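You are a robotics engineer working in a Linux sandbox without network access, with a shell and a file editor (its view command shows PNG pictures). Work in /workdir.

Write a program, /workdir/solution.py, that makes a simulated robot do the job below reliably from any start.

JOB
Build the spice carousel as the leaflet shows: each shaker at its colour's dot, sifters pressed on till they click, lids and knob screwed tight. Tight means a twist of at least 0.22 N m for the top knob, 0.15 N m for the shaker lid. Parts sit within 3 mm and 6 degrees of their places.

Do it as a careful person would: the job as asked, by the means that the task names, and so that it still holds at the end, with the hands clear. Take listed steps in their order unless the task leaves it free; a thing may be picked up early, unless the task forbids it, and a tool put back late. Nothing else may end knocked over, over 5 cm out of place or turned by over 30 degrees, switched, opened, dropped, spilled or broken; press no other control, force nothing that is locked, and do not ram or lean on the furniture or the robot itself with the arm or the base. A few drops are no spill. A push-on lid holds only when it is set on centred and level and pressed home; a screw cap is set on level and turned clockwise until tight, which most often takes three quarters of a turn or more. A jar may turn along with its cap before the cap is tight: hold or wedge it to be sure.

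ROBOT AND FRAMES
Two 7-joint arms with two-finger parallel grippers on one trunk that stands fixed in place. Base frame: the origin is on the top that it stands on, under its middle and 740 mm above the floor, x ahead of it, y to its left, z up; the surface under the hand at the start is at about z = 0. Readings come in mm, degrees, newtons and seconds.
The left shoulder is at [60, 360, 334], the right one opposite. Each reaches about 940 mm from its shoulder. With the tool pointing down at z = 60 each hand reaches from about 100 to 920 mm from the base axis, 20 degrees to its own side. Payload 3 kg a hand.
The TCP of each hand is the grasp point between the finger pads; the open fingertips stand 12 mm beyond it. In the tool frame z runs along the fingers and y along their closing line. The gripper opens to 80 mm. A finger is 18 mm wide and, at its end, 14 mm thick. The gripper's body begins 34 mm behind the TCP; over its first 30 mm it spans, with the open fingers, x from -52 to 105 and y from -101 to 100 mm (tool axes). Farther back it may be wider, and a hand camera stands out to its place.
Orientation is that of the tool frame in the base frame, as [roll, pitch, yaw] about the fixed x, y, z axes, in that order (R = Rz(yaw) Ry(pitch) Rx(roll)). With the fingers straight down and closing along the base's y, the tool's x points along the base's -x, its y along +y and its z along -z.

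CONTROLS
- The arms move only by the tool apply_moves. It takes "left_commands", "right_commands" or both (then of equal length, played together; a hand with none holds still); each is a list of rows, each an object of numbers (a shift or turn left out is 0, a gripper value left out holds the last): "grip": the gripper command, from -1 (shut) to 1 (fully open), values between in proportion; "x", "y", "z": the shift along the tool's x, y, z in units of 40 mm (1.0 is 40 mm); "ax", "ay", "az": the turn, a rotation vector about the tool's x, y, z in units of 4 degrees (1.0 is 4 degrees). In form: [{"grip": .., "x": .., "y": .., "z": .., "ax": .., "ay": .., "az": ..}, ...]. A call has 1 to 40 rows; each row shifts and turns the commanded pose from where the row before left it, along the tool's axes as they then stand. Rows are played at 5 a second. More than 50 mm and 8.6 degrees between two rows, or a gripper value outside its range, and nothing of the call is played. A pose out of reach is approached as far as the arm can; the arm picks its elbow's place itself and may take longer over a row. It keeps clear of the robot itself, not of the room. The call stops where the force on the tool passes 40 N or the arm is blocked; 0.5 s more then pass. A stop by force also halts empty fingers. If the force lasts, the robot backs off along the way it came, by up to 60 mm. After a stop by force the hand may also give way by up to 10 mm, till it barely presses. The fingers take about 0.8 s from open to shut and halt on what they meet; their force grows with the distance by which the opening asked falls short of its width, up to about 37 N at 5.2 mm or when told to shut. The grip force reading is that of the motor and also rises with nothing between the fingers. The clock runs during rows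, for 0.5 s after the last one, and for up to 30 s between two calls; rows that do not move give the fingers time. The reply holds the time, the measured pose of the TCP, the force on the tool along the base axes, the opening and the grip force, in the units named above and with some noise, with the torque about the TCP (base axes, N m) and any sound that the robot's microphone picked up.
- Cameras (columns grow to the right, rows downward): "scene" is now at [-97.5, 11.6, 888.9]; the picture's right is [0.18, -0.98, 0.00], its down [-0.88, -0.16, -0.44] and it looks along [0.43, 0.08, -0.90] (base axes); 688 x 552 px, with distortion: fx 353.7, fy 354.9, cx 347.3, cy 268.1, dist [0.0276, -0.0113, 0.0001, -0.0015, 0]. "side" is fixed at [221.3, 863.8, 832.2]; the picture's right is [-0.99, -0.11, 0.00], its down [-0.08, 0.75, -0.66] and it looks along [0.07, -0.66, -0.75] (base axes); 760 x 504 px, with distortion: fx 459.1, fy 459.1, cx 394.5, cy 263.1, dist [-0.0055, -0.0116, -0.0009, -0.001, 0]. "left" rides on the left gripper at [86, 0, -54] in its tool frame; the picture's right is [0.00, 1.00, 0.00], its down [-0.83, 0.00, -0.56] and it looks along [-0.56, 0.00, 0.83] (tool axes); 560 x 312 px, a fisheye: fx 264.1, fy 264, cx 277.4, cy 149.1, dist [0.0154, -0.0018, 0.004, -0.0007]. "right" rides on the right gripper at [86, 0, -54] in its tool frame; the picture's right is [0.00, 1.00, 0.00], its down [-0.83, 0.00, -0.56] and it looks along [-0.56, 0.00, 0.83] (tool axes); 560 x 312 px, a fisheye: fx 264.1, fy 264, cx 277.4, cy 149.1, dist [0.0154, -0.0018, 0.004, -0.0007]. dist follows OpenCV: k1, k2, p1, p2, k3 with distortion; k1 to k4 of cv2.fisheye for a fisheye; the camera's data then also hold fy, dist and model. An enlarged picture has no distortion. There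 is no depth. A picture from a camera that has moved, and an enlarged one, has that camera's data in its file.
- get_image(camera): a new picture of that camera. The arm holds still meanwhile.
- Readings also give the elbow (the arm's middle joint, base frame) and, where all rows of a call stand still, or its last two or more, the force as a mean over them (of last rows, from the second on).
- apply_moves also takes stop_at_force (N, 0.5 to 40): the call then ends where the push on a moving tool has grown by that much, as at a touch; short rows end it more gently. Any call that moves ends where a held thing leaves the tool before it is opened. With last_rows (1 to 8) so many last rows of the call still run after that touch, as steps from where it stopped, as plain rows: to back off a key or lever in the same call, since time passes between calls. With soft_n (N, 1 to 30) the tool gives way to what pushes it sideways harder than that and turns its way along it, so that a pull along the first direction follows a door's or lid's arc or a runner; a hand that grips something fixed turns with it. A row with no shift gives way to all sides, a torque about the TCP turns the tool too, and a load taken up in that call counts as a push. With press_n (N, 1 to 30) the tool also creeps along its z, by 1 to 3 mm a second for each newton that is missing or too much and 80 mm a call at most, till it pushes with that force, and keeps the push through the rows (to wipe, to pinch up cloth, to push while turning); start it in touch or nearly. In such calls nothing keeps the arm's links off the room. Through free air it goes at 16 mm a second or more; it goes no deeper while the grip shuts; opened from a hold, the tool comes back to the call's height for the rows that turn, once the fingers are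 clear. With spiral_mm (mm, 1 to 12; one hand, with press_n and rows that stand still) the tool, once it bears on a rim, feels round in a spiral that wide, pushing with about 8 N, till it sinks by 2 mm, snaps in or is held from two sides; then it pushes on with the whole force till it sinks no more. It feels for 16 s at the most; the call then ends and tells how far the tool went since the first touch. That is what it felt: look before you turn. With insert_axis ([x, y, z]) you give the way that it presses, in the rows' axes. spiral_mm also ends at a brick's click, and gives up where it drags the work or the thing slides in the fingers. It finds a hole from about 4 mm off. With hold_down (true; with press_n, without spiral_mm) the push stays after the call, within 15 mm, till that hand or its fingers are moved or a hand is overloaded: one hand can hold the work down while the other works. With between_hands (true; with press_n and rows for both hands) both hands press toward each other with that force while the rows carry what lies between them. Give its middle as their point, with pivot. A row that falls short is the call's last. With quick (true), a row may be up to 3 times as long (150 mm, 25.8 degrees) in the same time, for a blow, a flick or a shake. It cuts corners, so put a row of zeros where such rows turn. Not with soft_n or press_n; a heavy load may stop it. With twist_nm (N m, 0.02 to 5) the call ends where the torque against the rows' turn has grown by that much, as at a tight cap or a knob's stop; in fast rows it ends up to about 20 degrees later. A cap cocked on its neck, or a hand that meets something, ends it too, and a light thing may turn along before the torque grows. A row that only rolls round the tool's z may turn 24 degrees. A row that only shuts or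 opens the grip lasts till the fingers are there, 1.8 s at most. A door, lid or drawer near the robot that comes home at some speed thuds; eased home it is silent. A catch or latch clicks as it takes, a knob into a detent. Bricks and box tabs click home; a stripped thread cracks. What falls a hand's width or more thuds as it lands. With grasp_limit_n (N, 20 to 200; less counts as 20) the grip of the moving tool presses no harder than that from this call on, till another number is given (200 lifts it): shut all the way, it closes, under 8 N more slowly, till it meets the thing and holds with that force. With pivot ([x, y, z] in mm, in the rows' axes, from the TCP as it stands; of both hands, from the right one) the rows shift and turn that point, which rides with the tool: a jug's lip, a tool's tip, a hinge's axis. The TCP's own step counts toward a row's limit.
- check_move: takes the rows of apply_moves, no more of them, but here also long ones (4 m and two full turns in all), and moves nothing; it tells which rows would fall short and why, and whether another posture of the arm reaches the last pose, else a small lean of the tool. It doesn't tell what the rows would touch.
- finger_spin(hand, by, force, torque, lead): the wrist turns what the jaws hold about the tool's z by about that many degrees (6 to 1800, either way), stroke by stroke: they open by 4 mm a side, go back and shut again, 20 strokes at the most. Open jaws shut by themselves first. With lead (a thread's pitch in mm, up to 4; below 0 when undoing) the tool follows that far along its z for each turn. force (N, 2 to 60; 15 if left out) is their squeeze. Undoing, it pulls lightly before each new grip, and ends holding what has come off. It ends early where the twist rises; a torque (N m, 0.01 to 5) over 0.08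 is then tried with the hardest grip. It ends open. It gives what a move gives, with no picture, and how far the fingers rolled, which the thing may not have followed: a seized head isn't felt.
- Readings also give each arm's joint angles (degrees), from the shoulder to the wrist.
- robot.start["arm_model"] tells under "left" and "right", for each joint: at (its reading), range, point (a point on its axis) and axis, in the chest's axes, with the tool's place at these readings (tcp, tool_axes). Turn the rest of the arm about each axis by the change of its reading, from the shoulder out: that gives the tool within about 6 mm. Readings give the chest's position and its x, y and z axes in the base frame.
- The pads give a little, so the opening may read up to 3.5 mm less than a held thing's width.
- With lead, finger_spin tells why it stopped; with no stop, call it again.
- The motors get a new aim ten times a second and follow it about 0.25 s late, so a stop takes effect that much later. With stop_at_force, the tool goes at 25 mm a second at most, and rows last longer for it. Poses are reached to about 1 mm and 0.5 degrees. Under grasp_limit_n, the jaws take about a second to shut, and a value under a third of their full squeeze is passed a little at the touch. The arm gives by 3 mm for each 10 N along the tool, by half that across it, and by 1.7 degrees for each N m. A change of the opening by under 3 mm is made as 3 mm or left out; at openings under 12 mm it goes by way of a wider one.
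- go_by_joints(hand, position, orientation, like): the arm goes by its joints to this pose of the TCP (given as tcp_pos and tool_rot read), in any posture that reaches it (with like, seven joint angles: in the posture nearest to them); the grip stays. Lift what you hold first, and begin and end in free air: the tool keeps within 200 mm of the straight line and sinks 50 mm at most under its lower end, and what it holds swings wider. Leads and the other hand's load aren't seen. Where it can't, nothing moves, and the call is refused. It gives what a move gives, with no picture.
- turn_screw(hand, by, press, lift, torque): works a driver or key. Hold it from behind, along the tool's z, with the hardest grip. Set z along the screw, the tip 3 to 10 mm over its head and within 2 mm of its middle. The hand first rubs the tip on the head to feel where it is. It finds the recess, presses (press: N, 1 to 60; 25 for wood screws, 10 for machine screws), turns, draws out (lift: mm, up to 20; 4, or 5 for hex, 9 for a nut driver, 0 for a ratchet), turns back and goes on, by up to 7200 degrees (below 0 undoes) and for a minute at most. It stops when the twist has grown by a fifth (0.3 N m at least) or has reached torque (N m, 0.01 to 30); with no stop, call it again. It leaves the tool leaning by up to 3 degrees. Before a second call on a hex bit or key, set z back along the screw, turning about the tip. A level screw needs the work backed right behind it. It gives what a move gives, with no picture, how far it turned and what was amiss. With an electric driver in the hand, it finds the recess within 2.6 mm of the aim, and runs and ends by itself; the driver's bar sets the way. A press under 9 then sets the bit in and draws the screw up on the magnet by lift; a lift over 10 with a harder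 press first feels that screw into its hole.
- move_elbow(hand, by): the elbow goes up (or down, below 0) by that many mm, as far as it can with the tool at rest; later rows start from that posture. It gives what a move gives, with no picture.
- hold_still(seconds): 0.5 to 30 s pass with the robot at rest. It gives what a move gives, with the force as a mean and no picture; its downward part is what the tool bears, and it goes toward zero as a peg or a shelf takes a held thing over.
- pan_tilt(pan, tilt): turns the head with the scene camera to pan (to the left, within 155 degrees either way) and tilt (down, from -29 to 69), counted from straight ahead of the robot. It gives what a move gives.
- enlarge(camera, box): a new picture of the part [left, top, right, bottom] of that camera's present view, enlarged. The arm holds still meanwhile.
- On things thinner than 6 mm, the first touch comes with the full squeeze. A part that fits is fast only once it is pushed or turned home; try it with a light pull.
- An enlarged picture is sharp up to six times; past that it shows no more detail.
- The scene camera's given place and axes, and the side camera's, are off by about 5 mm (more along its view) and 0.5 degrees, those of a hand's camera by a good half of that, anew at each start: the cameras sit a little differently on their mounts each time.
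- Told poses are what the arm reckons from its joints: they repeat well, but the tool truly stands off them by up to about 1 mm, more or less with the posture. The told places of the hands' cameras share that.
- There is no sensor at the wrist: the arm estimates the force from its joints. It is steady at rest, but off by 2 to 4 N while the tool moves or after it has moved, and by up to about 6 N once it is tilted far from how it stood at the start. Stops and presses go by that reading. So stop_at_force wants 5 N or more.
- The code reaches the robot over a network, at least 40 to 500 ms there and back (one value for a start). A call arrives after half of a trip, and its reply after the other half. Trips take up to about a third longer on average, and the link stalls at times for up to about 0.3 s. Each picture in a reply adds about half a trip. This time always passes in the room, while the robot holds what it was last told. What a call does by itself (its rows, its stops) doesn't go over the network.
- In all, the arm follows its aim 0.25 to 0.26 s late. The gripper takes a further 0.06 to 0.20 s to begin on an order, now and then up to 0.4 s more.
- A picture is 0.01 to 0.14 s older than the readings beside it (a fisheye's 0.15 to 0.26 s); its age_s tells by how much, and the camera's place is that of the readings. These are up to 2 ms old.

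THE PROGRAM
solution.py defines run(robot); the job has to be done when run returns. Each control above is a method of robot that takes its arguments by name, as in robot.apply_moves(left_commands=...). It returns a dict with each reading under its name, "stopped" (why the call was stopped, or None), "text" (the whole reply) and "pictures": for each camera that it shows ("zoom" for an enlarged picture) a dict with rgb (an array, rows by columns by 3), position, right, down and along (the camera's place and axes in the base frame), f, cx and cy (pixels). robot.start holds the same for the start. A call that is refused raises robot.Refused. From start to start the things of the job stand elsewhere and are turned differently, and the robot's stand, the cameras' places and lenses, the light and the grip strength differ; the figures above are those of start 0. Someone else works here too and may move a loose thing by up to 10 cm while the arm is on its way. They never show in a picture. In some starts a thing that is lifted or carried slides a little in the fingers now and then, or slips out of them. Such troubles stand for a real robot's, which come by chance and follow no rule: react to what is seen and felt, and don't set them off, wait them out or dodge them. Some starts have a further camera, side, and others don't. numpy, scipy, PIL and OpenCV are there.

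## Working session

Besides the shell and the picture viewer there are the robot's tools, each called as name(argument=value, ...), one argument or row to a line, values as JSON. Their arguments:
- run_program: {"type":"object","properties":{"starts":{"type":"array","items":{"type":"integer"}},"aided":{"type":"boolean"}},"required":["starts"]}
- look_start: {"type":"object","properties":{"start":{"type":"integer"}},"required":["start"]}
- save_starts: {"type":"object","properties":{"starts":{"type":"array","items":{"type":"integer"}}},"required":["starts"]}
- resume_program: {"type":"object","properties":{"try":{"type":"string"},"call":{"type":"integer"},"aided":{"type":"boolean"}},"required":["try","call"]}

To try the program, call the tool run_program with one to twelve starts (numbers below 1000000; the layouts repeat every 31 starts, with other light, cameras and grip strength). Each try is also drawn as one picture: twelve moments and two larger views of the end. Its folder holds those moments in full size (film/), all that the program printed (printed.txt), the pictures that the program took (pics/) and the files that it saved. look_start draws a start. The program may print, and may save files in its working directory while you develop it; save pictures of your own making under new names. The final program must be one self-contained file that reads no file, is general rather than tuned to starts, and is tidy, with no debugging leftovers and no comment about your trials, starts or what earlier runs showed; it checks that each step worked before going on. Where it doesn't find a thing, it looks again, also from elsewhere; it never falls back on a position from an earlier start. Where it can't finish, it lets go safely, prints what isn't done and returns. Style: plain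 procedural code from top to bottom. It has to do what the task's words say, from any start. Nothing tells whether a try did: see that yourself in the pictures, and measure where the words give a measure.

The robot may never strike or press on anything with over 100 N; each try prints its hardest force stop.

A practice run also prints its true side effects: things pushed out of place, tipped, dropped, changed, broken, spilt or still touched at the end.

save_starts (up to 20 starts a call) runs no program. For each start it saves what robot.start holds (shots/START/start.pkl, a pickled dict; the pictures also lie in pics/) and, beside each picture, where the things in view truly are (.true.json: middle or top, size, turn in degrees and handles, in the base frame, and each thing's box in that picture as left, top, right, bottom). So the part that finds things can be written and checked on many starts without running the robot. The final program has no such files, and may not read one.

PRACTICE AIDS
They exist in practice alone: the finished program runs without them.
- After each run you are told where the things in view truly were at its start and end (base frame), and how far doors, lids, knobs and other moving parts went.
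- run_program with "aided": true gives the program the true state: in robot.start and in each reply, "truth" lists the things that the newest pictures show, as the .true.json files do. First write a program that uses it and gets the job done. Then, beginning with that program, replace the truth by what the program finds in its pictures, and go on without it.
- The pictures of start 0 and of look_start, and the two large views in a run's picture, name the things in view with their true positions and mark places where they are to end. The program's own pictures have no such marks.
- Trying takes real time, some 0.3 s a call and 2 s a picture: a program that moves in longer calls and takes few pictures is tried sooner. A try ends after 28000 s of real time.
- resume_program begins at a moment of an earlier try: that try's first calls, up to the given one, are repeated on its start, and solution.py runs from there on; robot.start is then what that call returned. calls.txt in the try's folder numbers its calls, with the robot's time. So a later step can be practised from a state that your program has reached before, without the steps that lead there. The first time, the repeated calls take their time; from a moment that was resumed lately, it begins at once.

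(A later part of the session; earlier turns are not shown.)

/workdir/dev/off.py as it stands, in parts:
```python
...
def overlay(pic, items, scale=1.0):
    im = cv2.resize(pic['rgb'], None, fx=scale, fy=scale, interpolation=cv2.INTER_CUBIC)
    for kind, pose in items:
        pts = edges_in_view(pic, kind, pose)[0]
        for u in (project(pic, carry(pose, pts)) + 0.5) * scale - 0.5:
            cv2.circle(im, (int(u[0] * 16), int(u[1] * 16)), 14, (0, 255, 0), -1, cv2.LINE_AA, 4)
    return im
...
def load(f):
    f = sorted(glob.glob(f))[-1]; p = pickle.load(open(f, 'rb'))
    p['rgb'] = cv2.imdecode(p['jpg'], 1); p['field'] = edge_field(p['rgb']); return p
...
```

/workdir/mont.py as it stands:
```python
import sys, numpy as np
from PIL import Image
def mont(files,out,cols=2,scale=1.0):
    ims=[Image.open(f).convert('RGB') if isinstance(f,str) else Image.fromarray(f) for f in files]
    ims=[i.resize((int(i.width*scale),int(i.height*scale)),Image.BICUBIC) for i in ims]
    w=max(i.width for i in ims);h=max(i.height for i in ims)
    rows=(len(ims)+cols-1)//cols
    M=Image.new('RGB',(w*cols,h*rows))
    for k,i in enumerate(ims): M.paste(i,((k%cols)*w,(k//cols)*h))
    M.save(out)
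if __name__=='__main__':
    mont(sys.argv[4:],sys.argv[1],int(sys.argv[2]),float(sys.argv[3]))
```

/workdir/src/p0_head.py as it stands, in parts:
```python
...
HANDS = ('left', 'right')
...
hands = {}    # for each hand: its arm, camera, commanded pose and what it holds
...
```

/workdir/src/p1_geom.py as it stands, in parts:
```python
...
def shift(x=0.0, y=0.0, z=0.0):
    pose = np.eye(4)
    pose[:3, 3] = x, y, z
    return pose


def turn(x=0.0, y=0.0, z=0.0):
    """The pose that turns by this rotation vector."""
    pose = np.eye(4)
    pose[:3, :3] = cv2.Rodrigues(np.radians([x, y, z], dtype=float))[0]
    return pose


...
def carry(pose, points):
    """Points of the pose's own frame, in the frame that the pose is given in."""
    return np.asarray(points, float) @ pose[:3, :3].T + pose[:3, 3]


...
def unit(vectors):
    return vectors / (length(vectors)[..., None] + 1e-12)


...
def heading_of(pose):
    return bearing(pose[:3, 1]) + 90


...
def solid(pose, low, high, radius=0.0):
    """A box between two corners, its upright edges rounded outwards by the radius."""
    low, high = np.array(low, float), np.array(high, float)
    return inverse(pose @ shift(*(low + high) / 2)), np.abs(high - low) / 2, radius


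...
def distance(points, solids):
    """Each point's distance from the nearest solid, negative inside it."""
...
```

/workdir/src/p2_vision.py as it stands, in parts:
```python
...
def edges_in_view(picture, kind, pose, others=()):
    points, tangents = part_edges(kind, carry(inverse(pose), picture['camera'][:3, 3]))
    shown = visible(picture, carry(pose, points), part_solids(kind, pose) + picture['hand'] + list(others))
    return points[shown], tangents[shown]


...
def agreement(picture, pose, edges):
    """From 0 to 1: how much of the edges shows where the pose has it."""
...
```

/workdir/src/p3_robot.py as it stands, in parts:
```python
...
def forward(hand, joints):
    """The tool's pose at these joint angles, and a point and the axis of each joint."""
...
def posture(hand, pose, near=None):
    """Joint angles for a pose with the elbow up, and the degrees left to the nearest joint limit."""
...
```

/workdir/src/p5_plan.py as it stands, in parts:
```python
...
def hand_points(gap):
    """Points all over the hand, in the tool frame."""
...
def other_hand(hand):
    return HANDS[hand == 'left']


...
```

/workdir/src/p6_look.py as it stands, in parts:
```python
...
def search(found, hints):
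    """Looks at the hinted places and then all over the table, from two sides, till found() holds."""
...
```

```bash
cd /workdir && cat > dev/pa.py <<'EOF'
exec(open('/workdir/dev/off.py').read())
import re
out, H = pickle.load(open('/workdir/runs/020_start6/probe.pkl','rb'))
hands.update(H)
rows={}
for o in out:
    m=re.search(r'row (\d): ([^;]*); short by ([\d.]+) mm and ([\d.]+)', o['text'])
    o['row'],o['why'],o['short']=(int(m[1]),m[2],float(m[3])) if m else (0,o['text'][:40],0)
    if o['row']==3:
        P=o['P']; u=unit(P[1][:3,3]-P[2][:3,3]); o['stop']=shift(*u*o['short'])@P[2]
    rows.setdefault((o['hand'],o['name'],o['d'],o['z'],o['lean']),[]).append(o)
if __name__=='__main__':
  import collections
  print(collections.Counter((o['row'],o['why']) for o in out))
  for k,v in rows.items():
    if k[0]=='right' or k[1]=='own': print(k,' '.join('%4.0f:%s'%(heading_of(o['P'][2])%360, ('%3.0f%s'%(o['short'],'b' if 'body' in o['why'] else 'o' if 'other' in o['why'] else 'l')) if o['row']==3 else ' r%d '%o['row']) for o in v))
EOF
python3 dev/pa.py
```

```text
Counter({(3, "the arm would meet the robot's body"): 336, (3, 'the arm would meet the other arm'): 58, (3, 'joint 4 at its end (1 is at the shoulder)'): 37, (0, 'every row is in reach'): 22, (3, 'joint 2, 4 at its end (1 is at the shoulder)'): 13, (2, 'the arm would meet the other arm'): 6, (3, 'joint 4, 6 at its end (1 is at the shoulder)'): 2, (3, 'joint 4, 7 at its end (1 is at the shoulder)'): 1, (3, 'joint 4, 5 at its end (1 is at the shoulder)'): 1})
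('left', 'own', -20, 20, 0)  340:158b   25:168b   70:211l  115:169b  160:214b  205:178b  250:206b
('left', 'own', -20, 20, -30)  340:249b   25:213b   70:204b  115:164l  160:167l  205:159l  250:204b
('left', 'own', -20, 20, 25)  340:186l   25:171l   70:206b  115:206b  160:233b  205:222b  250:206b
('left', 'own', -20, 130, 0)  340:279b   25:263l   70:263l  115:263l  160:263l  205:263l  250:263l
('left', 'own', -20, 130, -30)  340:280b   25:260b   70:252l  115:165l  160:139l  205:175b  250:239l
('left', 'own', -20, 130, 25)  340:182b   25:191b   70:245l  115:302l  160:233l  205:300l  250:243l
('left', 'own', -20, 260, 0)  340:209l   25:217b   70:222b  115:209l  160:214b  205:211b  250:211b
('left', 'own', -20, 260, -30)  340:349b   25:302l   70:207b  115:146b  160:124b  205:144b  250:200b
('left', 'own', -20, 260, 25)  340:134b   25:139b   70:203b  115:286b  160:322l  205:287b  250:235l
('right', 'mast', 0, 20, 0)  146: 83b  191:142b  236:108b  281:134b  326: 83b   11: 88b   56:108b
('right', 'mast', 0, 20, -30)  146: 71b  191: 78b  236: 97b  281:154b  326:119b   11:147b   56:148b
('right', 'mast', 0, 20, 25)  146:200b  191:181b  236:147b  281:125b  326: 72b   11: 64b   56: 98b
('right', 'mast', 0, 130, 0)  146: 36b  191:104b  236: 55b  281:103b  326: 48b   11: 58b   56: 63b
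('right', 'mast', 0, 260, 0)  146:  6b  191: 75b  236: 25b  281: 74b  326: 20b   11: 28b   56: 33b
('right', 'mast', -45, 20, 0)  129:102b  174: 46b  219: 92b  264: r0   309: r0   354: 46b   39: 89b
('right', 'mast', -45, 20, -30)  129: r0   174: 33b  219: 95b  264: 99b  309:110b  354:101b   39:117b
('right', 'mast', -45, 20, 25)  129:144b  174: 77b  219:119b  264: r0   309: r0   354: 34b   39: 95b
('right', 'mast', -45, 130, 0)  129: 60b  174: 12b  219: 52b  264: r0   309: r0   354: 12b   39: 50b
('right', 'mast', -45, 260, 0)  129: 31b  174: r0   219: 22b  264: r0   309: r0   354: r0    39: 22b
('right', 'mast', 30, 20, 0)  159:123b  204:163b  249: 83b  294:136b  339:100b   24: 86b   69: 83b
('right', 'mast', 30, 20, -30)  159: 91b  204: 76b  249: 77b  294:134b  339:150b   24:159b   69:144b
('right', 'mast', 30, 20, 25)  159:214b  204:183b  249:115b  294:148b  339: 92b   24: 63b   69: 82b
('right', 'mast', 30, 130, 0)  159: 41b  204:119b  249: 42b  294:117b  339: 39b   24: 56b   69: 53b
('right', 'mast', 30, 260, 0)  159:  8b  204: 83b  249: 28b  294: 80b  339: 25b   24: 31b   69: 38b
('right', 'other', -25, 20, 0)  153:214b  198:171b  243:208b  288:174b  333:159o   18:174b   63:205b
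('right', 'other', -25, 20, -30)  153:165b  198:153b  243:211b  288:236o  333:230b   18:227b   63:205b
('right', 'other', -25, 20, 25)  153:233o  198:202b  243:206b  288:152b  333:133b   18:141b   63:212o
('right', 'other', -25, 130, 0)  153:200o  198:197o  243:199o  288:200o  333:199o   18:199o   63:199o
('right', 'other', -25, 260, 0)  153:255o  198:221o  243:250o  288:225o  333:203o   18:200o   63:247o
('right', 'other', -60, 20, 0)  159:174b  204:208b  249:177b  294:158b  339:172b   24:206b   69:184b
('right', 'other', -60, 20, -30)  159:153b  204:202b  249:218b  294:230b  339:227b   24:206b   69:149b
('right', 'other', -60, 20, 25)  159:200b  204:208b  249:153b  294:133b  339:137b   24:203b   69:221b
('right', 'other', -60, 130, 0)  159:192o  204:192o  249:192o  294:192o  339:192o   24:192o   69:192o
('right', 'other', -60, 260, 0)  159:214o  204:252o  249:194o  294:200o  339:222o   24:245o   69:208o
('right', 'own', 20, 20, 0)  110:204b  155:177b  200:213b  245:171b  290:212l  335:165b   20:156b
('right', 'own', 20, 20, -30)  110:204b  155:159l  200:167b  245:162l  290:204b  335:211b   20:252b
('right', 'own', 20, 20, 25)  110:204b  155:220b  200:232b  245:207b  290:204b  335:153l   20:186l
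('right', 'own', 20, 130, 0)  110:264l  155:263l  200:264l  245:264l  290:263l  335:263l   20:280b
('right', 'own', 20, 130, -30)  110:252l  155:175b  200:140l  245:167l  290:252l  335:261b   20:246l
('right', 'own', 20, 130, 25)  110:244l  155:300l  200:232l  245:302l  290:245l  335:193b   20:182b
('right', 'own', 20, 260, 0)  110:211l  155:213b  200:216b  245:211l  290:211l  335:217b   20:211l
('right', 'own', 20, 260, -30)  110:200b  155:146b  200:126b  245:147b  290:211b  335:306b   20:350l
('right', 'own', 20, 260, 25)  110:218l  155:290b  200:324l  245:286b  290:203b  335:140b   20:133b
```

```bash
cd /workdir && cat > dev/pb.py <<'EOF'
__name__='x'
exec(open('/workdir/dev/pa.py').read())
base=np.eye(4)
mast=[solid(base, (0, 0, 0), (0, 0, 48), 49), solid(base, (-45, -26, 48), (45, 26, 88)), solid(base, (-110, -26, 88), (82, 26, 110)), solid(shift(8, 0, 110) @ turn(y=-9), (0, 0, 0), (0, 0, 760), 18)]
bases=[]
for hand in HANDS:
    foot = shift(*hands[hand]['shoulder'][:2]) @ shift(-5)
    bases.extend([solid(foot, (0, 0, 0), (0, 0, 140), 100), solid(foot, (0, 0, 140), (0, 0, 400), 85)])
for k,v in rows.items():
    if k[0]!='right': continue
    s=''
    for o in v:
        if o['row']==3 and 'joint' not in o['why']:
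            T=o['stop']; pts=carry(T,hand_points(80)); J,sp=posture(k[0],T); b=forward(k[0],J)[1]
            arm=np.vstack([np.linspace(b[3],b[4],6),carry(T,[0,0,-215])])
            S=mast+bases; O=hands[other_hand(k[0])]['parked']
            s+=' %3.0f/%3.0f/%3.0f%s'%(distance(pts,S).min(), distance(arm,S).min()-62, min(distance(pts,O).min(),distance(arm,O).min()-62), 'b' if 'body' in o['why'] else 'o')
        else: s+=' '*13
    print('%-5s %3d %3d %3d'%k[1:],s)
EOF
python3 dev/pb.py
```

```text
mast    0  20   0  -10/ 14/185b -10/ 72/180b  -9/ 38/181b -16/ 64/180b -11/ 14/160b -11/ 19/158b  -9/ 38/181b
mast    0  20 -30  -11/ 21/221b  -8/ 47/175b  -4/ 56/110b -11/ 69/ 96b -11/-10/150b -12/-27/189b -15/ 50/209b
mast    0  20  25   -2/ 54/140b   1/ 21/207b -13/ 49/200b -14/ 36/194b -10/  5/199b -10/ 19/160b  -6/ 46/118b
mast    0 130   0  -17/-16/164b -14/ 52/146b -15/  3/177b -15/ 51/166b -14/ -4/144b  -9/  6/136b -17/ 11/166b
mast    0 260   0  -16/-25/147b -16/ 43/131b -15/ -6/149b -16/ 42/158b -16/-11/122b -13/ -3/129b -17/  2/133b
mast  -45  20   0   -8/ 23/278b -18/ 20/287b  -9/ 22/279b                           -18/ 20/261b -11/ 21/256b
mast  -45  20 -30               -11/ 51/292b -11/ 74/223b -10/ 36/185b -10/-28/215b -15/  9/264b   1/ 46/296b
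mast  -45  20  25    3/ 19/218b -15/ 11/289b  -3/ 56/285b                           -10/ 43/263b  -9/ 72/217b
mast  -45 130   0   -4/-21/255b -15/-17/258b  -8/-21/272b                           -15/-17/248b -10/-21/249b
mast  -45 260   0   -9/ 31/242b              -13/ 32/241b                                        -13/ 32/214b
mast   30  20   0   -9/ 29/124b  -2/ 54/103b -10/ 12/150b -13/ 37/117b -14/ 18/125b -11/ 12/132b  -9/ 11/150b
mast   30  20 -30   -7/ 28/184b  -8/ 41/118b  -8/ 29/ 74b  -2/ 34/ 68b -13/ 22/ 98b -10/-21/154b -17/ 16/186b
mast   30  20  25   12/ 77/ 69b   2/ 19/145b  -9/ -1/147b  -9/ 27/152b  -8/ 12/142b -10/ 13/124b  -6/ 26/ 79b
mast   30 130   0  -16/-13/149b  -0/ 44/106b -13/-12/165b  -2/ 43/ 95b -16/-15/137b -12/  2/123b -16/ -1/150b
mast   30 260   0  -17/-24/143b -13/ 45/108b -17/ -6/136b -17/ 44/110b -16/ -8/108b -18/ -3/107b -17/  4/125b
other -25  20   0   14/ 72/ 22b   2/ 29/-15b  11/ 66/ 16b  -5/ 32/-13b  11/ 17/-23o  -9/ 32/-13b   8/ 63/ 14b
other -25  20 -30    5/ 98/ 52b   3/ 82/ 32b  15/ 83/ 29b  13/ 39/ -6o   9/-20/ -2b -14/ 21/  9b   8/ 84/ 50b
other -25  20  25    8/ -0/-10o -10/  5/ -6b   9/ 78/ 39b  -2/ 57/ 40b   9/ 63/ 23b   1/ 61/ 12b  15/ 81/ 28o
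other -25 130   0   15/ 58/  0o  39/ 55/ -5o  17/ 57/ -0o  34/ 58/ -2o  62/ 57/ -0o  29/ 57/-25o  17/ 57/-31o
other -25 260   0   70/128/ 12o  61/ 97/ -4o  68/123/  8o  57/101/  1o  70/ 82/ 12o  30/ 79/-19o  65/121/  5o
other -60  20   0   -2/ 30/ -3b   8/ 64/ 21b -10/ 33/ -1b   7/ 14/-11b  -7/ 28/ -4b   6/ 62/ 19b -12/ 40/  3b
other -60  20 -30   -2/ 90/ 54b   4/ 95/ 54b  -7/ 29/  7b   6/-21/  3b -21/ 12/ 46b   6/ 75/ 80b  -9/ 81/ 60b
other -60  20  25   -9/ -5/ 29b   8/ 72/ 74b -10/ 76/ 66b   6/ 29/ 47b   2/ 72/ 33b   4/ 88/ 43b  -8/ 35/  4b
other -60 130   0   29/ 48/-22o   7/ 48/-22o  19/ 48/-22o  54/ 48/-22o  26/ 48/-28o   7/ 48/-35o  11/ 48/-22o
other -60 260   0   49/ 89/  2o  67/120/  2o  21/ 72/-11o  64/ 77/ -2o  54/ 96/ -1o  60/117/ -4o  27/ 84/ -4o
own    20  20   0    8/-27/443b  -9/-53/443b  14/-17/443b  -4/-59/443b               -7/-65/443b   9/-74/443b
own    20  20 -30    8/ 40/463b                8/ 28/446b                8/ 40/377b  -9/ 11/402b  30/-70/454b
own    20  20  25    8/ 38/391b -12/ 25/426b   8/-78/466b  -8/ 15/452b   8/ 38/450b                          
own    20 130   0                                                                                137/  4/434b
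own    20 130 -30                35/ -8/464b                                         55/-16/368b             
own    20 130  25                                                                    50/ -8/465b  74/ -2/435b
own    20 260   0                40/ 17/434b  32/ 18/426b                            54/ 18/430b             
own    20 260 -30   19/ 20/455b  14/ 35/456b -18/ 38/430b  16/ 35/402b  30/ 23/373b 100/  4/368b             
own    20 260  25                61/  3/406b               85/  2/452b  22/ 19/469b  11/ 29/454b  25/ 35/430b
```

```bash
cd /workdir && grep -a "e05[0-3]\|calibrate ->" runs/018_start5/log.txt | cut -c1-160; dev/show 018_start5 52 53 56 57 58 59
```

```text
  77.5 c51  calibrate -> [-0.83 -1.94  1.29 -0.26  0.12  0.06]
 135.2 c88  calibrate -> [-0.36 -0.31 -0.89  0.16 -0.17  0.1 ]
 292.5 c190  take_in -> e050 foot(341,200) ring(449,303) lid(300,43) sleeve(461,80) sifter(175,84) knob(361,387) | 20 loose
 298.6 c193   take_in -> e051 ring(449,303) knob(361,389) | 19 loose
 306.5 c196    locate -> e052 ring (448.7 302.8 0.5 y0.0 t0.0) was (449.2 302.8 0.4 y0.0 t0.0) w 0.80
 311.6 c200    fit_in_hand -> e053 ring reach 2 shift [-1.5  0.  -1.1] turn [ 0.  -0.3  0. ] w 0.79
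```

View /workdir/v/a.png

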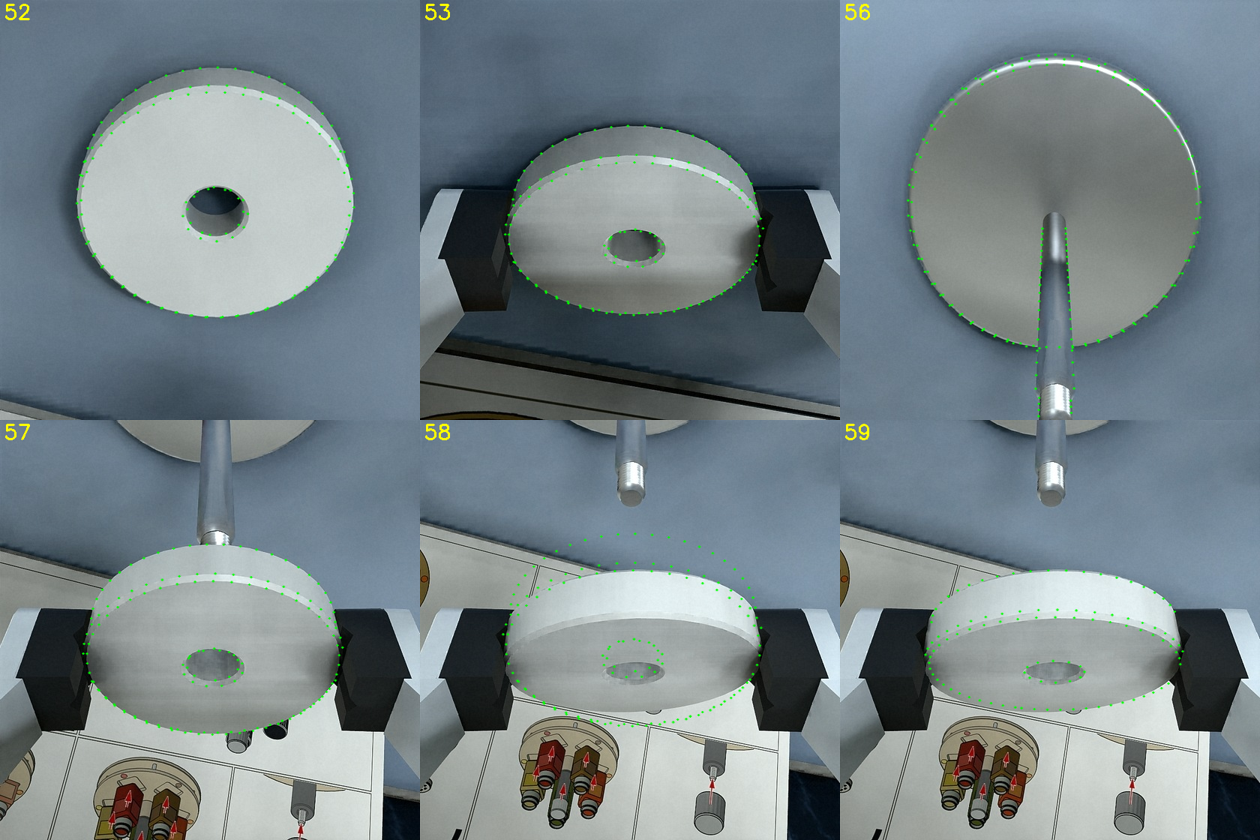

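```bash
cd /workdir && python3 - <<'EOF'
import glob,re,numpy as np
from collections import defaultdict
Z=defaultdict(list); S=defaultdict(list)
for f in sorted(glob.glob('runs/01[78]_*/log.txt')):
    kind=None; n=0; L=open(f).read().splitlines()
    for i,l in enumerate(L):
        m=re.search(r' take (left|right) (\w+)',l)
        if m: kind=m[2]; hand=m[1]; n=0
        m=re.search(r'first touch: \[(.*?)\].*? h(-?[\d.]+) l(-?[\d.]+)',l)
        if m:
            d=np.array(eval(m[1])); h=np.radians(float(m[2]))
            print(f[5:15],kind,hand,'along %.1f across %.1f dz %.1f'%(d[0]*np.cos(h)+d[1]*np.sin(h),-d[0]*np.sin(h)+d[1]*np.cos(h),d[2]),'lean',m[3])
        m=re.search(r'locate -> e\d+ (\w+) \(\S+ \S+ (\S+) .*was \(\S+ \S+ (\S+) ',l)
        if m: Z[m[1],float(m[3])>10].append(float(m[2])-(0 if float(m[3])<10 else {'ring':14.3,'rack':23.3,'sleeve':85.3,'knob':145.3,'shaker':29.3,'sifter':104.8,'lid':94.3}[m[1]]))
        m=re.search(r'fit_in_hand -> e\d+ (\w+) reach 2 shift \[(.*?)\]',l)
        if m and n==0: S[m[1]].append([float(x) for x in m[2].split()]+[hand=='left', int(f.split('start')[1].split('/')[0])]); n=1
for k,v in sorted(Z.items()): print(k,len(v),'z err %.2f sd %.2f'%(np.median(v),np.std(v)))
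np.set_printoptions(precision=2,suppress=True)
for k,v in S.items(): v=np.array(v); print(k,len(v),np.median(v[:,:3],0),v[:,:3].std(0))
A=np.vstack([v for k,v in S.items() if k in('lid','sifter','shaker')])
for s in np.unique(A[:,4]):
    for h in (0,1):
        v=A[(A[:,4]==s)&(A[:,3]==h)]
        if len(v)>2: print(s,h,len(v),v[:,:3].mean(0),v[:,:3].std(0))
EOF
```

```text
017_start4 sleeve right along -0.5 across 0.1 dz -21.4 lean -4.0
017_start4 sleeve right along 1.8 across 0.1 dz -34.9 lean -2.3
017_start6 ring right along 0.8 across 0.2 dz -33.1 lean 0.3
017_start6 rack left along 0.6 across 0.8 dz 0.2 lean -12.0
018_start0 sleeve left along -0.8 across -0.8 dz 0.2 lean -0.4
018_start1 rack left along 0.9 across 0.8 dz 0.3 lean -11.8
018_start1 lid right along -0.5 across -2.3 dz -0.6 lean 12.6
018_start3 lid left along 0.7 across 1.2 dz -16.4 lean 11.8
018_start3 lid right along 1.4 across 0.8 dz -0.3 lean 12.0
018_start5 ring right along 2.0 across 0.4 dz -13.4 lean 0.9
018_start6 lid right along 1.6 across 0.8 dz -0.1 lean 12.4
018_start6 lid right along 0.4 across -1.6 dz -0.3 lean 12.0
('foot', False) 24 z err -1.20 sd 0.70
('knob', False) 7 z err -0.10 sd 0.49
('knob', True) 6 z err -0.30 sd 0.56
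('lid', False) 78 z err 1.85 sd 2.08
('lid', True) 26 z err -1.05 sd 0.53
('rack', False) 7 z err -0.80 sd 0.55
('rack', True) 113 z err -0.30 sd 0.72
('ring', False) 23 z err 1.80 sd 1.09
('ring', True) 7 z err 0.50 sd 0.82
('shaker', False) 37 z err -0.20 sd 0.61
('shaker', True) 60 z err 0.10 sd 0.47
('sifter', False) 143 z err 0.40 sd 1.77
('sifter', True) 56 z err -0.25 sd 0.52
('sleeve', False) 11 z err -0.20 sd 2.48
('sleeve', True) 12 z err -0.30 sd 0.45
shaker 37 [-0.7 -0.2  0.3] [1.13 0.25 0.54]
lid 36 [-0.55  0.    0.4 ] [0.23 0.19 0.46]
sifter 37 [-0.3 -0.1  0.8] [0.25 0.14 0.48]
sleeve 11 [-0.1 -0.1 -0.2] [1.2  0.2  0.97]
foot 9 [-0.5 -0.3  0.9] [0.54 0.19 0.89]
ring 9 [-0.2  0.   0.1] [0.44 0.24 0.64]
rack 7 [-0.3 -0.2  0.3] [0.29 0.17 0.5 ]
knob 7 [ 0.1 -0.1 -0.2] [0.26 0.12 0.35]
0.0 0 12 [-0.58 -0.07  0.22] [0.6  0.14 0.31]
0.0 1 4 [-0.2  -0.12  0.93] [0.31 0.11 0.19]
1.0 0 19 [-0.54 -0.    0.78] [0.51 0.15 0.33]
2.0 0 3 [-0.57  0.17  0.9 ] [0.05 0.05 0.  ]
3.0 0 9 [-0.5  -0.19  0.18] [0.73 0.14 0.41]
3.0 1 6 [-0.48  0.02  0.17] [0.36 0.07 0.21]
4.0 0 12 [-1.02 -0.03  0.19] [0.93 0.17 0.25]
4.0 1 4 [-0.18 -0.08  1.05] [0.23 0.04 0.21]
6.0 0 14 [-0.9  -0.34 -0.06] [1.25 0.14 0.64]
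6.0 1 4 [-0.38 -0.05  0.45] [0.04 0.05 0.15]
7.0 0 3 [-0.57  0.13  0.4 ] [0.26 0.09 0.08]
8.0 0 15 [-0.55 -0.26  1.05] [0.69 0.25 0.29]
```

```bash
cd /workdir && python3 - <<'EOF'
exec(open('/workdir/dev/off.py').read())
p=load('runs/018_start5/e053_*.pkl')
a=overlay(p,[('ring',p['items'][0][1])],2)[280:900,200:950]; b=overlay(p,[('ring',p['guess'])],2)[280:900,200:950]
mont([a,b],'v/a.png',2,0.85)
for x in (p['items'][0][1],p['guess']): print(agreement(p,x,edges_in_view(p,'ring',x)))
EOF
```

```text
0.7888999052968519
0.15714988787952713
```

View /workdir/v/a.png

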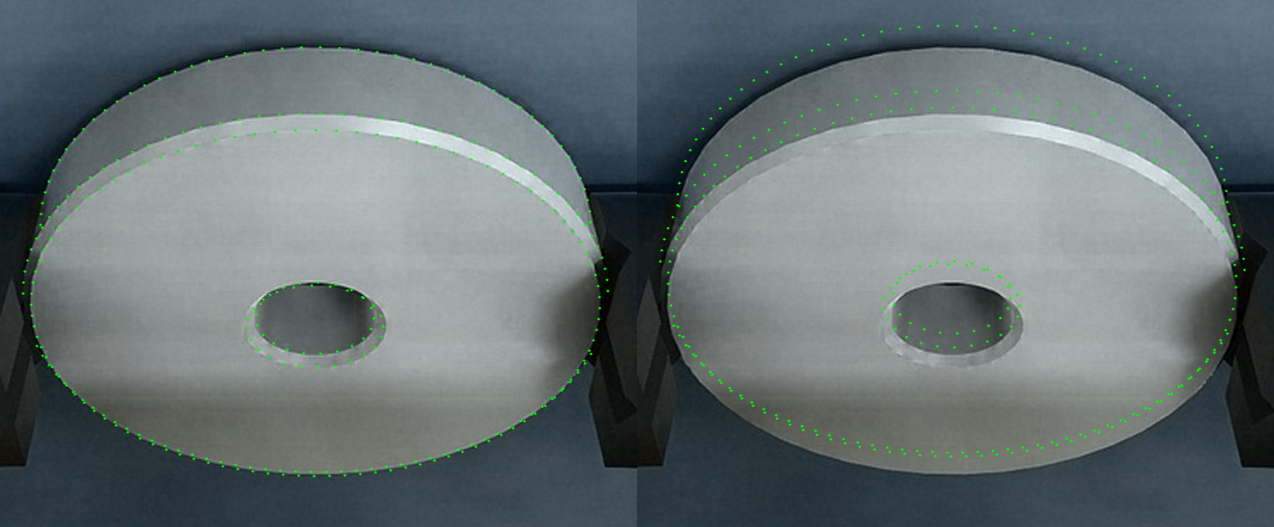

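```bash
cd /workdir && awk '$1>888 && $1<927' runs/018_start1/log.txt | cut -c1-210; echo; grep -a -h -B3 -A4 "first touch" runs/018_start3/log.txt | cut -c1-200 | head -9; grep -a -h "snap" runs/01[78]*/log.txt | sed 's/.*snap...//' | awk '{printf "%s %s %s|", $3, $5, $9}'; echo;  grep -a -h -B4 "press_home -> False" runs/01[78]*/log.txt | grep -a "bring ->\|False" | cut -c1-130
```

```text
 893.4 c553    fit_in_hand -> e131 sifter reach 2 shift [-0.3 -0.   0.3] turn [-0.  -0.1 -0. ] w 0.68
 893.4 c554    locate -> e132 rack (319.6 160.0 23.1 y3.5 t0.0) was (319.1 159.4 23.3 y3.8 t0.0) w 0.68
 893.4 c555    locate -> e133 shaker (335.5 224.9 28.9 y75.1 t0.0) was (336.5 225.4 29.3 y75.8 t0.0) w 0.76
 895.8 c557    fit_in_hand -> e134 sifter reach 2 shift [ 0.1 -0.1 -0.2] turn [-0.   0.1 -0. ] w 0.71
 898.5 c559   bring -> stroke 0 over 7.7 off [0.2 0.7] (335.4 225.2 127.1 h35.2 l12.0) F[-1.2, -1.2, 6.0] M[-0.06, 0.03, 0.08] gap 34.8 J [  64.   37.   -1.   95.    7.   60. -156.]
 908.3 c571   press_home -> False (336.1 226.2 119.0 h35.2 l11.7) F[-0.6, 1.1, 8.2] M[0.2, -0.28, 0.19] gap 35.1
 922.5 c585   press_home -> False (331.2 222.3 133.1 h34.9 l11.7) F[-2.3, -5.7, 17.0] M[-0.07, 0.09, -0.05] gap 0.0
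 923.9 c587   locate -> e135 sifter (337.0 223.7 105.3 y75.1 t0.0) was (335.5 224.9 104.4 y75.1 t0.0) w 0.73
 923.9 c587  fit_next =========== sifter

1086.3 c771    locate -> e164 sifter (422.8 140.5 104.5 y-7.2 t0.0) was (422.9 140.2 105.2 y-7.2 t0.0) w 0.67
1088.3 c773    fit_in_hand -> e165 lid reach 2 shift [-0.2  0.1  0. ] turn [ 0.  -0.1 -0. ] w 0.62
1090.9 c775      . row 4 (left hand): touch  (423.6 140.1 136.0 h43.0 l12.3) F [-0.9, 1.8, 2.8] M [-0.14, -0.06, 0.1] gap 42.7
1109.5 c776      . row 5 (left hand): it sank and bears again, or is held from two sides ['the left tool went since the first touch: [-0.3, 1.4, -16.4]'] (423.1 141.4 119.3 h42.3 l11.8) F [0.3, 1.5, 2
1110.2 c777   bring -> stroke 100 over 2.7 off [0.5 1.1] (423.2 141.3 119.2 h42.3 l11.7) F[-0.3, 1.5, 4.3] M[-0.16, -0.02, 0.21] gap 42.7 J [  27.    5.    2.  149.   21.   32. -127.]
1114.2 c779   turn_stroke -> False (422.8 140.7 118.2 h-57.7 l11.2) F[-4.4, 0.6, 8.8] M[-0.14, 0.05, 0.14] gap 42.7
1126.3 c785   turn_stroke -> False (422.7 141.2 117.0 h-58.1 l11.7) F[-3.1, -1.3, 2.0] M[-0.22, -0.26, 0.16] gap 42.0
1137.2 c791   turn_stroke -> False (421.4 139.8 115.9 h-58.2 l11.7) F[0.7, -2.1, 3.8] M[-0.28, 0.08, 0.23] gap 42.8
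--
120.0 l12.1) 17.5]|128.1 l11.6) 16.8]|120.3 l11.8) 15.9]|127.5 l11.8) 16.3]|121.4 l28.2) 15.3]|119.3 l12.2) 18.9]|121.2 l28.1) 20.8]|128.1 l13.4) 19.9]|119.4 l12.2) 23.2]|118.9 l11.9) 18.4]|128.1 l11.4) 19.4]|119.2 l12.0) 18.5]|119.2 l11.9) 15.3]|119.5 l11.9) 17.9]|115.8 l12.3) 1.7]|128.0 l14.2) 19.2]|121.0 l28.2) 16.2]|119.8 l11.8) 16.5]|119.9 l12.3) 21.5]|121.9 l28.1) 15.2]|127.7 l11.3) 18.0]|119.3 l12.0) 10.5]|127.9 l11.9) 21.0]|120.1 l11.8) 19.7]|127.7 l11.7) 16.0]|119.1 l11.8) 21.1]|119.4 l12.0) 17.6]|127.7 l11.5) 14.1]|119.2 l11.7) 14.8]|120.7 l28.5) 18.4]|
 821.0 c552   bring -> stroke 0 over 6.7 off [ 0.6 -0. ] (340.9 97.9 126.8 h-31.1 l11.8) F[3.6, 0.0, 0.9] M[-0.05, 0.12, 0.22] gap
 829.3 c563   press_home -> False (341.2 98.3 122.9 h-31.1 l11.6) F[2.3, -0.4, 5.3] M[0.04, -0.15, 0.28] gap 35.0
 951.2 c651   bring -> stroke 0 over 8.0 off [ 0.4 -0.1] (339.1 224.5 126.9 h31.7 l11.7) F[0.4, 1.5, -0.1] M[-0.14, -0.05, 0.0] ga
 958.0 c660   press_home -> False (339.5 224.3 123.7 h31.7 l11.9) F[1.1, 1.3, 3.5] M[-0.11, 0.11, 0.02] gap 34.9
1144.0 c756   bring -> stroke 0 over 7.2 off [-0.1 -0.3] (336.7 205.7 128.2 h35.6 l13.8) F[0.9, 0.8, 1.5] M[-0.07, -0.03, -0.17] g
1151.6 c765   press_home -> False (336.3 206.5 124.4 h35.6 l13.8) F[-0.3, 0.5, 4.0] M[0.02, -0.19, -0.3] gap 34.5
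 898.5 c559   bring -> stroke 0 over 7.7 off [0.2 0.7] (335.4 225.2 127.1 h35.2 l12.0) F[-1.2, -1.2, 6.0] M[-0.06, 0.03, 0.08] gap
 908.3 c571   press_home -> False (336.1 226.2 119.0 h35.2 l11.7) F[-0.6, 1.1, 8.2] M[0.2, -0.28, 0.19] gap 35.1
 922.5 c585   press_home -> False (331.2 222.3 133.1 h34.9 l11.7) F[-2.3, -5.7, 17.0] M[-0.07, 0.09, -0.05] gap 0.0
 960.7 c614   bring -> stroke 0 over 7.2 off [0.9 0.5] (387.1 162.9 126.6 h43.3 l12.1) F[-0.6, -2.3, 5.8] M[0.18, 0.03, 0.03] gap 
 968.0 c623   press_home -> False (387.0 163.4 122.9 h43.3 l11.6) F[-0.2, -1.5, 8.0] M[0.34, -0.02, -0.01] gap 35.1
 732.8 c484   bring -> stroke 0 over 6.6 off [-0.  -0.7] (296.5 113.9 130.8 h209.0 l14.3) F[0.7, 0.3, 1.4] M[0.01, 0.11, 0.17] gap
 741.9 c496   press_home -> False (297.0 114.5 122.8 h208.9 l14.3) F[1.0, -1.1, 0.7] M[0.06, 0.01, 0.27] gap 35.0
1085.3 c580   bring -> stroke 0 over 6.3 off [ 0.1 -0.6] (265.4 54.5 126.8 h-63.9 l12.1) F[0.2, 0.4, -1.0] M[-0.12, 0.05, 0.0] gap
1096.2 c590   press_home -> False (265.7 54.3 123.1 h-64.0 l11.8) F[0.1, -0.7, 2.3] M[0.04, 0.11, -0.02] gap 35.1
1214.7 c664   bring -> stroke 0 over 6.6 off [ 0.  -0.6] (339.3 83.4 126.2 h-72.3 l12.1) F[1.3, -0.3, -2.9] M[0.13, 0.31, 0.02] ga
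1227.8 c676   press_home -> False (340.5 83.3 119.7 h-72.4 l11.7) F[0.5, -0.2, 3.5] M[0.03, 0.05, -0.11] gap 35.5
1345.0 c747   bring -> stroke 0 over 6.2 off [0.2 0.4] (257.7 180.7 126.8 h72.2 l12.0) F[-0.9, -1.2, 3.9] M[-0.22, -0.17, 0.25] ga
1356.0 c757   press_home -> False (258.3 182.3 123.0 h72.3 l12.0) F[-1.8, 2.1, 9.7] M[-0.08, -0.4, 0.28] gap 34.7
1013.4 c637   bring -> stroke 0 over 6.5 off [0.6 0.3] (405.3 161.4 126.2 h41.3 l11.9) F[1.5, 1.1, 7.4] M[0.0, -0.01, 0.01] gap 34
1021.4 c646   press_home -> False (405.6 162.4 122.7 h41.3 l11.6) F[1.3, 0.7, 7.9] M[0.02, -0.11, 0.21] gap 34.8
```

```bash
cd /workdir && for s in 0 1 3 6 8; do echo "== $s"; awk '/= knob/{f=1} /= shaker/{f=0} f' runs/018_start$s/log.txt | grep -a "twist\|turn_stroke\|bring ->" | sed -E 's/.*twist -> (\S+) .* h(\S+) .*/t\1@\2/; s/.*turn_stroke -> (\S).*\(\S+ \S+ (\S+) h.*F\[.*, (.*)\] M\[.*, (.*)\] gap.*/[\1 z\2 F\3 M\4]/; s/.*stroke (\S+) over (\S+).*/stroke \1 over \2/' | tr '\n' ' '; echo; grep -a "locate -> e... rack" runs/018_start$s/log.txt | sed -E 's/.*rack \((\S+) (\S+) \S+ y(\S+) .*was.*/\1,\2,\3/' | sed -n '2p;3p;4p;9p;14,30p' | tr '\n' ' '; echo; grep -a read_dots runs/018_start$s/log.txt | cut -c25-; grep -a "open_seats -> [a-z]" runs/018_start$s/log.txt | cut -c28- | tr '\n' ' '; echo; done
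```

```text
== 0
stroke 240 over 8.4 [F z166.6 F3.1 M-0.18] [F z165.7 F6.1 M-0.17] t0.10@58.7 t0.11@56.6 t-0.10@54.6 t-0.20@52.5 t-0.24@50.7 t-0.04@48.6 t-0.04@46.8 t-0.03@44.7 [F z164.1 F0.6 M-0.05] t-0.31@241.7 t-0.17@239.9 t-0.13@237.7 t-0.15@235.9 t-0.16@233.5 t-0.08@231.8 t0.06@229.6 t-0.17@227.5 [F z163.8 F1.7 M-0.38] [F z163.2 F5.8 M-0.02] [F z162.0 F2.1 M-0.13] [F z161.1 F6.7 M-0.12] [F z159.7 F4.9 M-0.24] t-0.04@108.7 t-0.01@106.7 t0.04@104.5 t-0.04@102.8 t-0.10@100.8 t-0.24@98.5 t-0.23@96.9 t-0.30@94.8 t-0.06@76.1 t0.01@74.2 t0.05@71.9 t-0.01@70.2 t0.00@68.0 t0.08@66.2 t0.08@64.0 t-0.02@62.0 [F z158.7 F2.9 M-0.02] t-0.55@242.6 t0.20@241.5 t0.33@239.6 t0.30@237.9 t0.42@235.9 t0.36@233.4 t0.29@231.5 t0.22@229.6 [F z157.3 F0.1 M-0.24] t-0.47@223.7 t0.47@223.1 [T z157.4 F2.6 M0.43] 
321.7,140.0,0.1 321.9,140.3,0.1 322.1,140.1,0.2 319.9,139.6,5.0 320.1,140.3,4.8 319.8,139.7,4.5 320.1,140.4,4.6 319.9,140.0,4.3 319.5,140.0,4.3 315.4,141.8,-1.1 
> {'paprika': 0, 'cumin': 1, 'chilli': 2, 'garlic': 3, 'oregano': 4} [[0.74, 2.11, -0.16], [0.57, 1.12, -0.4], [1.11, 0.19, -0.04], [0.26, 1.32, 0.16], [-0.73, 1.33, -0.24]]
 chilli [0.6, 0.06, -0.26]  oregano [-0.01, 0.36, -0.17]  cumin [0.21, 0.26, -0.17]  paprika [0.54, 0.37, -0.18]  garlic [0.14, 0.31, 0.05] 
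== 1
stroke 240 over 7.6 [F z166.9 F4.8 M0.05] [F z165.9 F0.6 M0.11] [F z165.5 F3.3 M0.09] [F z163.9 F0.8 M0.09] [F z163.6 F3.7 M0.0] [F z162.6 F0.2 M0.14] [F z161.3 F3.9 M0.03] [F z159.7 F0.3 M0.01] [F z158.4 F0.4 M0.15] t0.23@75.1 t0.41@73.6 t0.47@71.6 [T z157.9 F0.8 M0.39] 
318.4,160.0,3.6 320.1,159.2,3.9 319.0,159.4,4.0 320.1,159.4,3.8 318.4,160.3,3.1 319.9,160.2,3.4 319.4,160.2,3.4 319.4,159.4,3.0 
> {'oregano': 0, 'paprika': 1, 'cumin': 2, 'chilli': 3, 'garlic': 4} [[-0.84, 1.56, -0.34], [0.76, 2.05, -0.09], [0.46, 0.48, -0.19], [1.4, 0.25, -0.1], [0.29, 2.58, 0.01]]
 paprika [0.75, 0.33, -0.07]  oregano [0.01, 0.48, -0.04]  chilli [0.93, 0.07, -0.16]  cumin [0.36, 0.36, -0.1]  garlic [0.14, 0.24, 0.11] 
== 3
stroke 240 over 7.1 [F z167.5 F2.6 M-0.1] [F z166.7 F3.1 M-0.03] [F z166.1 F1.6 M-0.07] t-0.03@195.4 t-0.04@193.4 t-0.08@191.4 t0.07@189.4 t0.00@187.2 t-0.06@185.4 t-0.06@183.6 t-0.12@181.4 [F z164.9 F1.4 M-0.05] [F z164.1 F2.4 M-0.02] [F z163.3 F2.0 M0.07] [F z163.0 F2.9 M-0.03] [F z162.0 F1.1 M-0.05] t-0.03@160.3 t-0.18@158.1 t-0.04@156.4 t0.07@154.3 t0.10@152.2 t0.14@150.3 t-0.06@148.4 t0.08@146.6 [F z160.9 F-0.3 M0.03] t-0.26@17.9 t0.18@16.8 t0.26@14.7 t0.45@12.7 t0.47@10.8 [T z161.0 F-0.4 M0.42] 
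355.2,147.7,-5.7 356.1,147.6,-5.9 355.9,147.8,-5.9 356.3,147.9,-6.4 356.0,146.7,-6.1 355.6,147.6,-6.4 356.2,147.6,-6.1 356.3,147.6,-6.3 355.2,147.9,-6.4 356.3,147.9,-6.9 355.8,147.7,-6.5 
> {'oregano': 0, 'paprika': 1, 'cumin': 2, 'chilli': 3, 'garlic': 4} [[-0.78, 1.45, -0.35], [0.76, 2.02, -0.09], [0.49, 0.63, -0.27], [1.23, 0.18, -0.08], [0.28, 2.33, 0.04]]
 chilli [0.64, 0.16, -0.17]  oregano [0.02, 0.36, -0.1]  paprika [0.67, 0.22, -0.06]  garlic [0.25, 0.34, -0.09]  cumin [0.18, 0.39, -0.11] 
== 6
stroke 240 over 7.3 [F z168.0 F-0.7 M-0.14] [F z166.9 F-0.3 M0.06] [F z166.5 F0.9 M0.11] [F z166.1 F0.5 M0.05] [F z165.6 F0.7 M0.02] [F z164.5 F2.7 M0.03] [F z163.6 F3.9 M-0.16] [F z162.9 F-2.0 M-0.15] [F z162.3 F-2.2 M0.06] t-0.49@170.7 t0.18@169.1 t0.40@167.5 t0.35@165.5 t0.23@163.5 t0.39@161.7 t-0.01@158.9 t0.43@157.7 [F z160.7 F-2.7 M-0.09] t-0.44@176.9 t0.23@175.9 t0.32@173.7 t0.28@171.7 t0.26@169.6 t0.29@167.6 t0.36@165.8 t0.14@163.9 [F z159.3 F-3.0 M-0.07] t-0.08@169.2 t0.48@168.5 [T z158.8 F-2.3 M0.44] 
279.0,120.1,1.4 278.6,119.7,1.5 279.4,120.2,1.4 282.0,119.3,-32.2 282.9,119.4,-32.2 281.6,119.3,-32.2 282.0,119.8,-32.2 281.8,119.3,-32.2 282.3,118.4,-31.8 281.6,109.1,-44.2 281.4,107.7,-44.0 281.4,109.2,-45.5 
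> {'paprika': 0, 'cumin': 1, 'chilli': 2, 'garlic': 3, 'oregano': 4} [[0.75, 1.98, -0.02], [0.57, 1.01, -0.37], [1.51, 0.27, -0.12], [0.26, 0.97, 0.24], [-0.73, 1.1, -0.11]]
 chilli [0.69, 0.05, -0.23]  oregano [0.01, 0.41, -0.11]  cumin [0.29, 0.31, -0.13]  paprika [0.67, 0.23, -0.08]  garlic [0.17, 0.35, -0.03] 
== 8
stroke 240 over 6.7 [F z166.8 F1.6 M0.28] t-0.04@43.3 t0.08@41.7 t0.11@39.5 t0.08@37.7 t0.10@35.4 t0.17@33.5 t0.21@31.7 t0.19@29.6 [F z165.9 F1.8 M0.18] [F z165.1 F3.6 M0.17] t0.04@79.2 t0.12@77.1 t0.03@75.3 t0.00@73.1 t0.12@71.4 t0.01@69.0 t0.07@67.2 t0.18@65.0 [F z163.4 F-0.5 M0.14] [F z162.7 F1.3 M0.0] [F z162.2 F1.8 M0.14] [F z162.4 F2.8 M-0.07] [F z161.9 F1.9 M-0.02] [F z161.5 F1.9 M0.24] t0.01@193.7 t0.17@192.0 t0.29@190.1 t0.62@188.2 [T z161.8 F0.0 M0.58] 
339.7,160.4,0.3 339.3,161.0,0.2 339.4,160.8,0.3 339.2,160.8,0.1 339.9,161.5,-0.0 339.4,160.7,0.6 339.7,160.4,0.3 339.7,160.6,0.3 339.7,160.5,0.3 339.5,161.7,0.2 339.4,160.6,0.1 
> {'cumin': 0, 'chilli': 1, 'garlic': 2, 'oregano': 3, 'paprika': 4} [[0.57, 1.07, -0.38], [1.63, 0.57, -0.23], [0.28, 1.64, 0.11], [-0.64, 1.0, -0.1], [0.76, 2.11, -0.04]]
 oregano [0.01, 0.48, -0.18]  paprika [0.78, 0.25, -0.07]  cumin [0.25, 0.53, -0.07]  chilli [1.03, 0.01, -0.31]  garlic [0.16, 0.33, 0.07] 
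```

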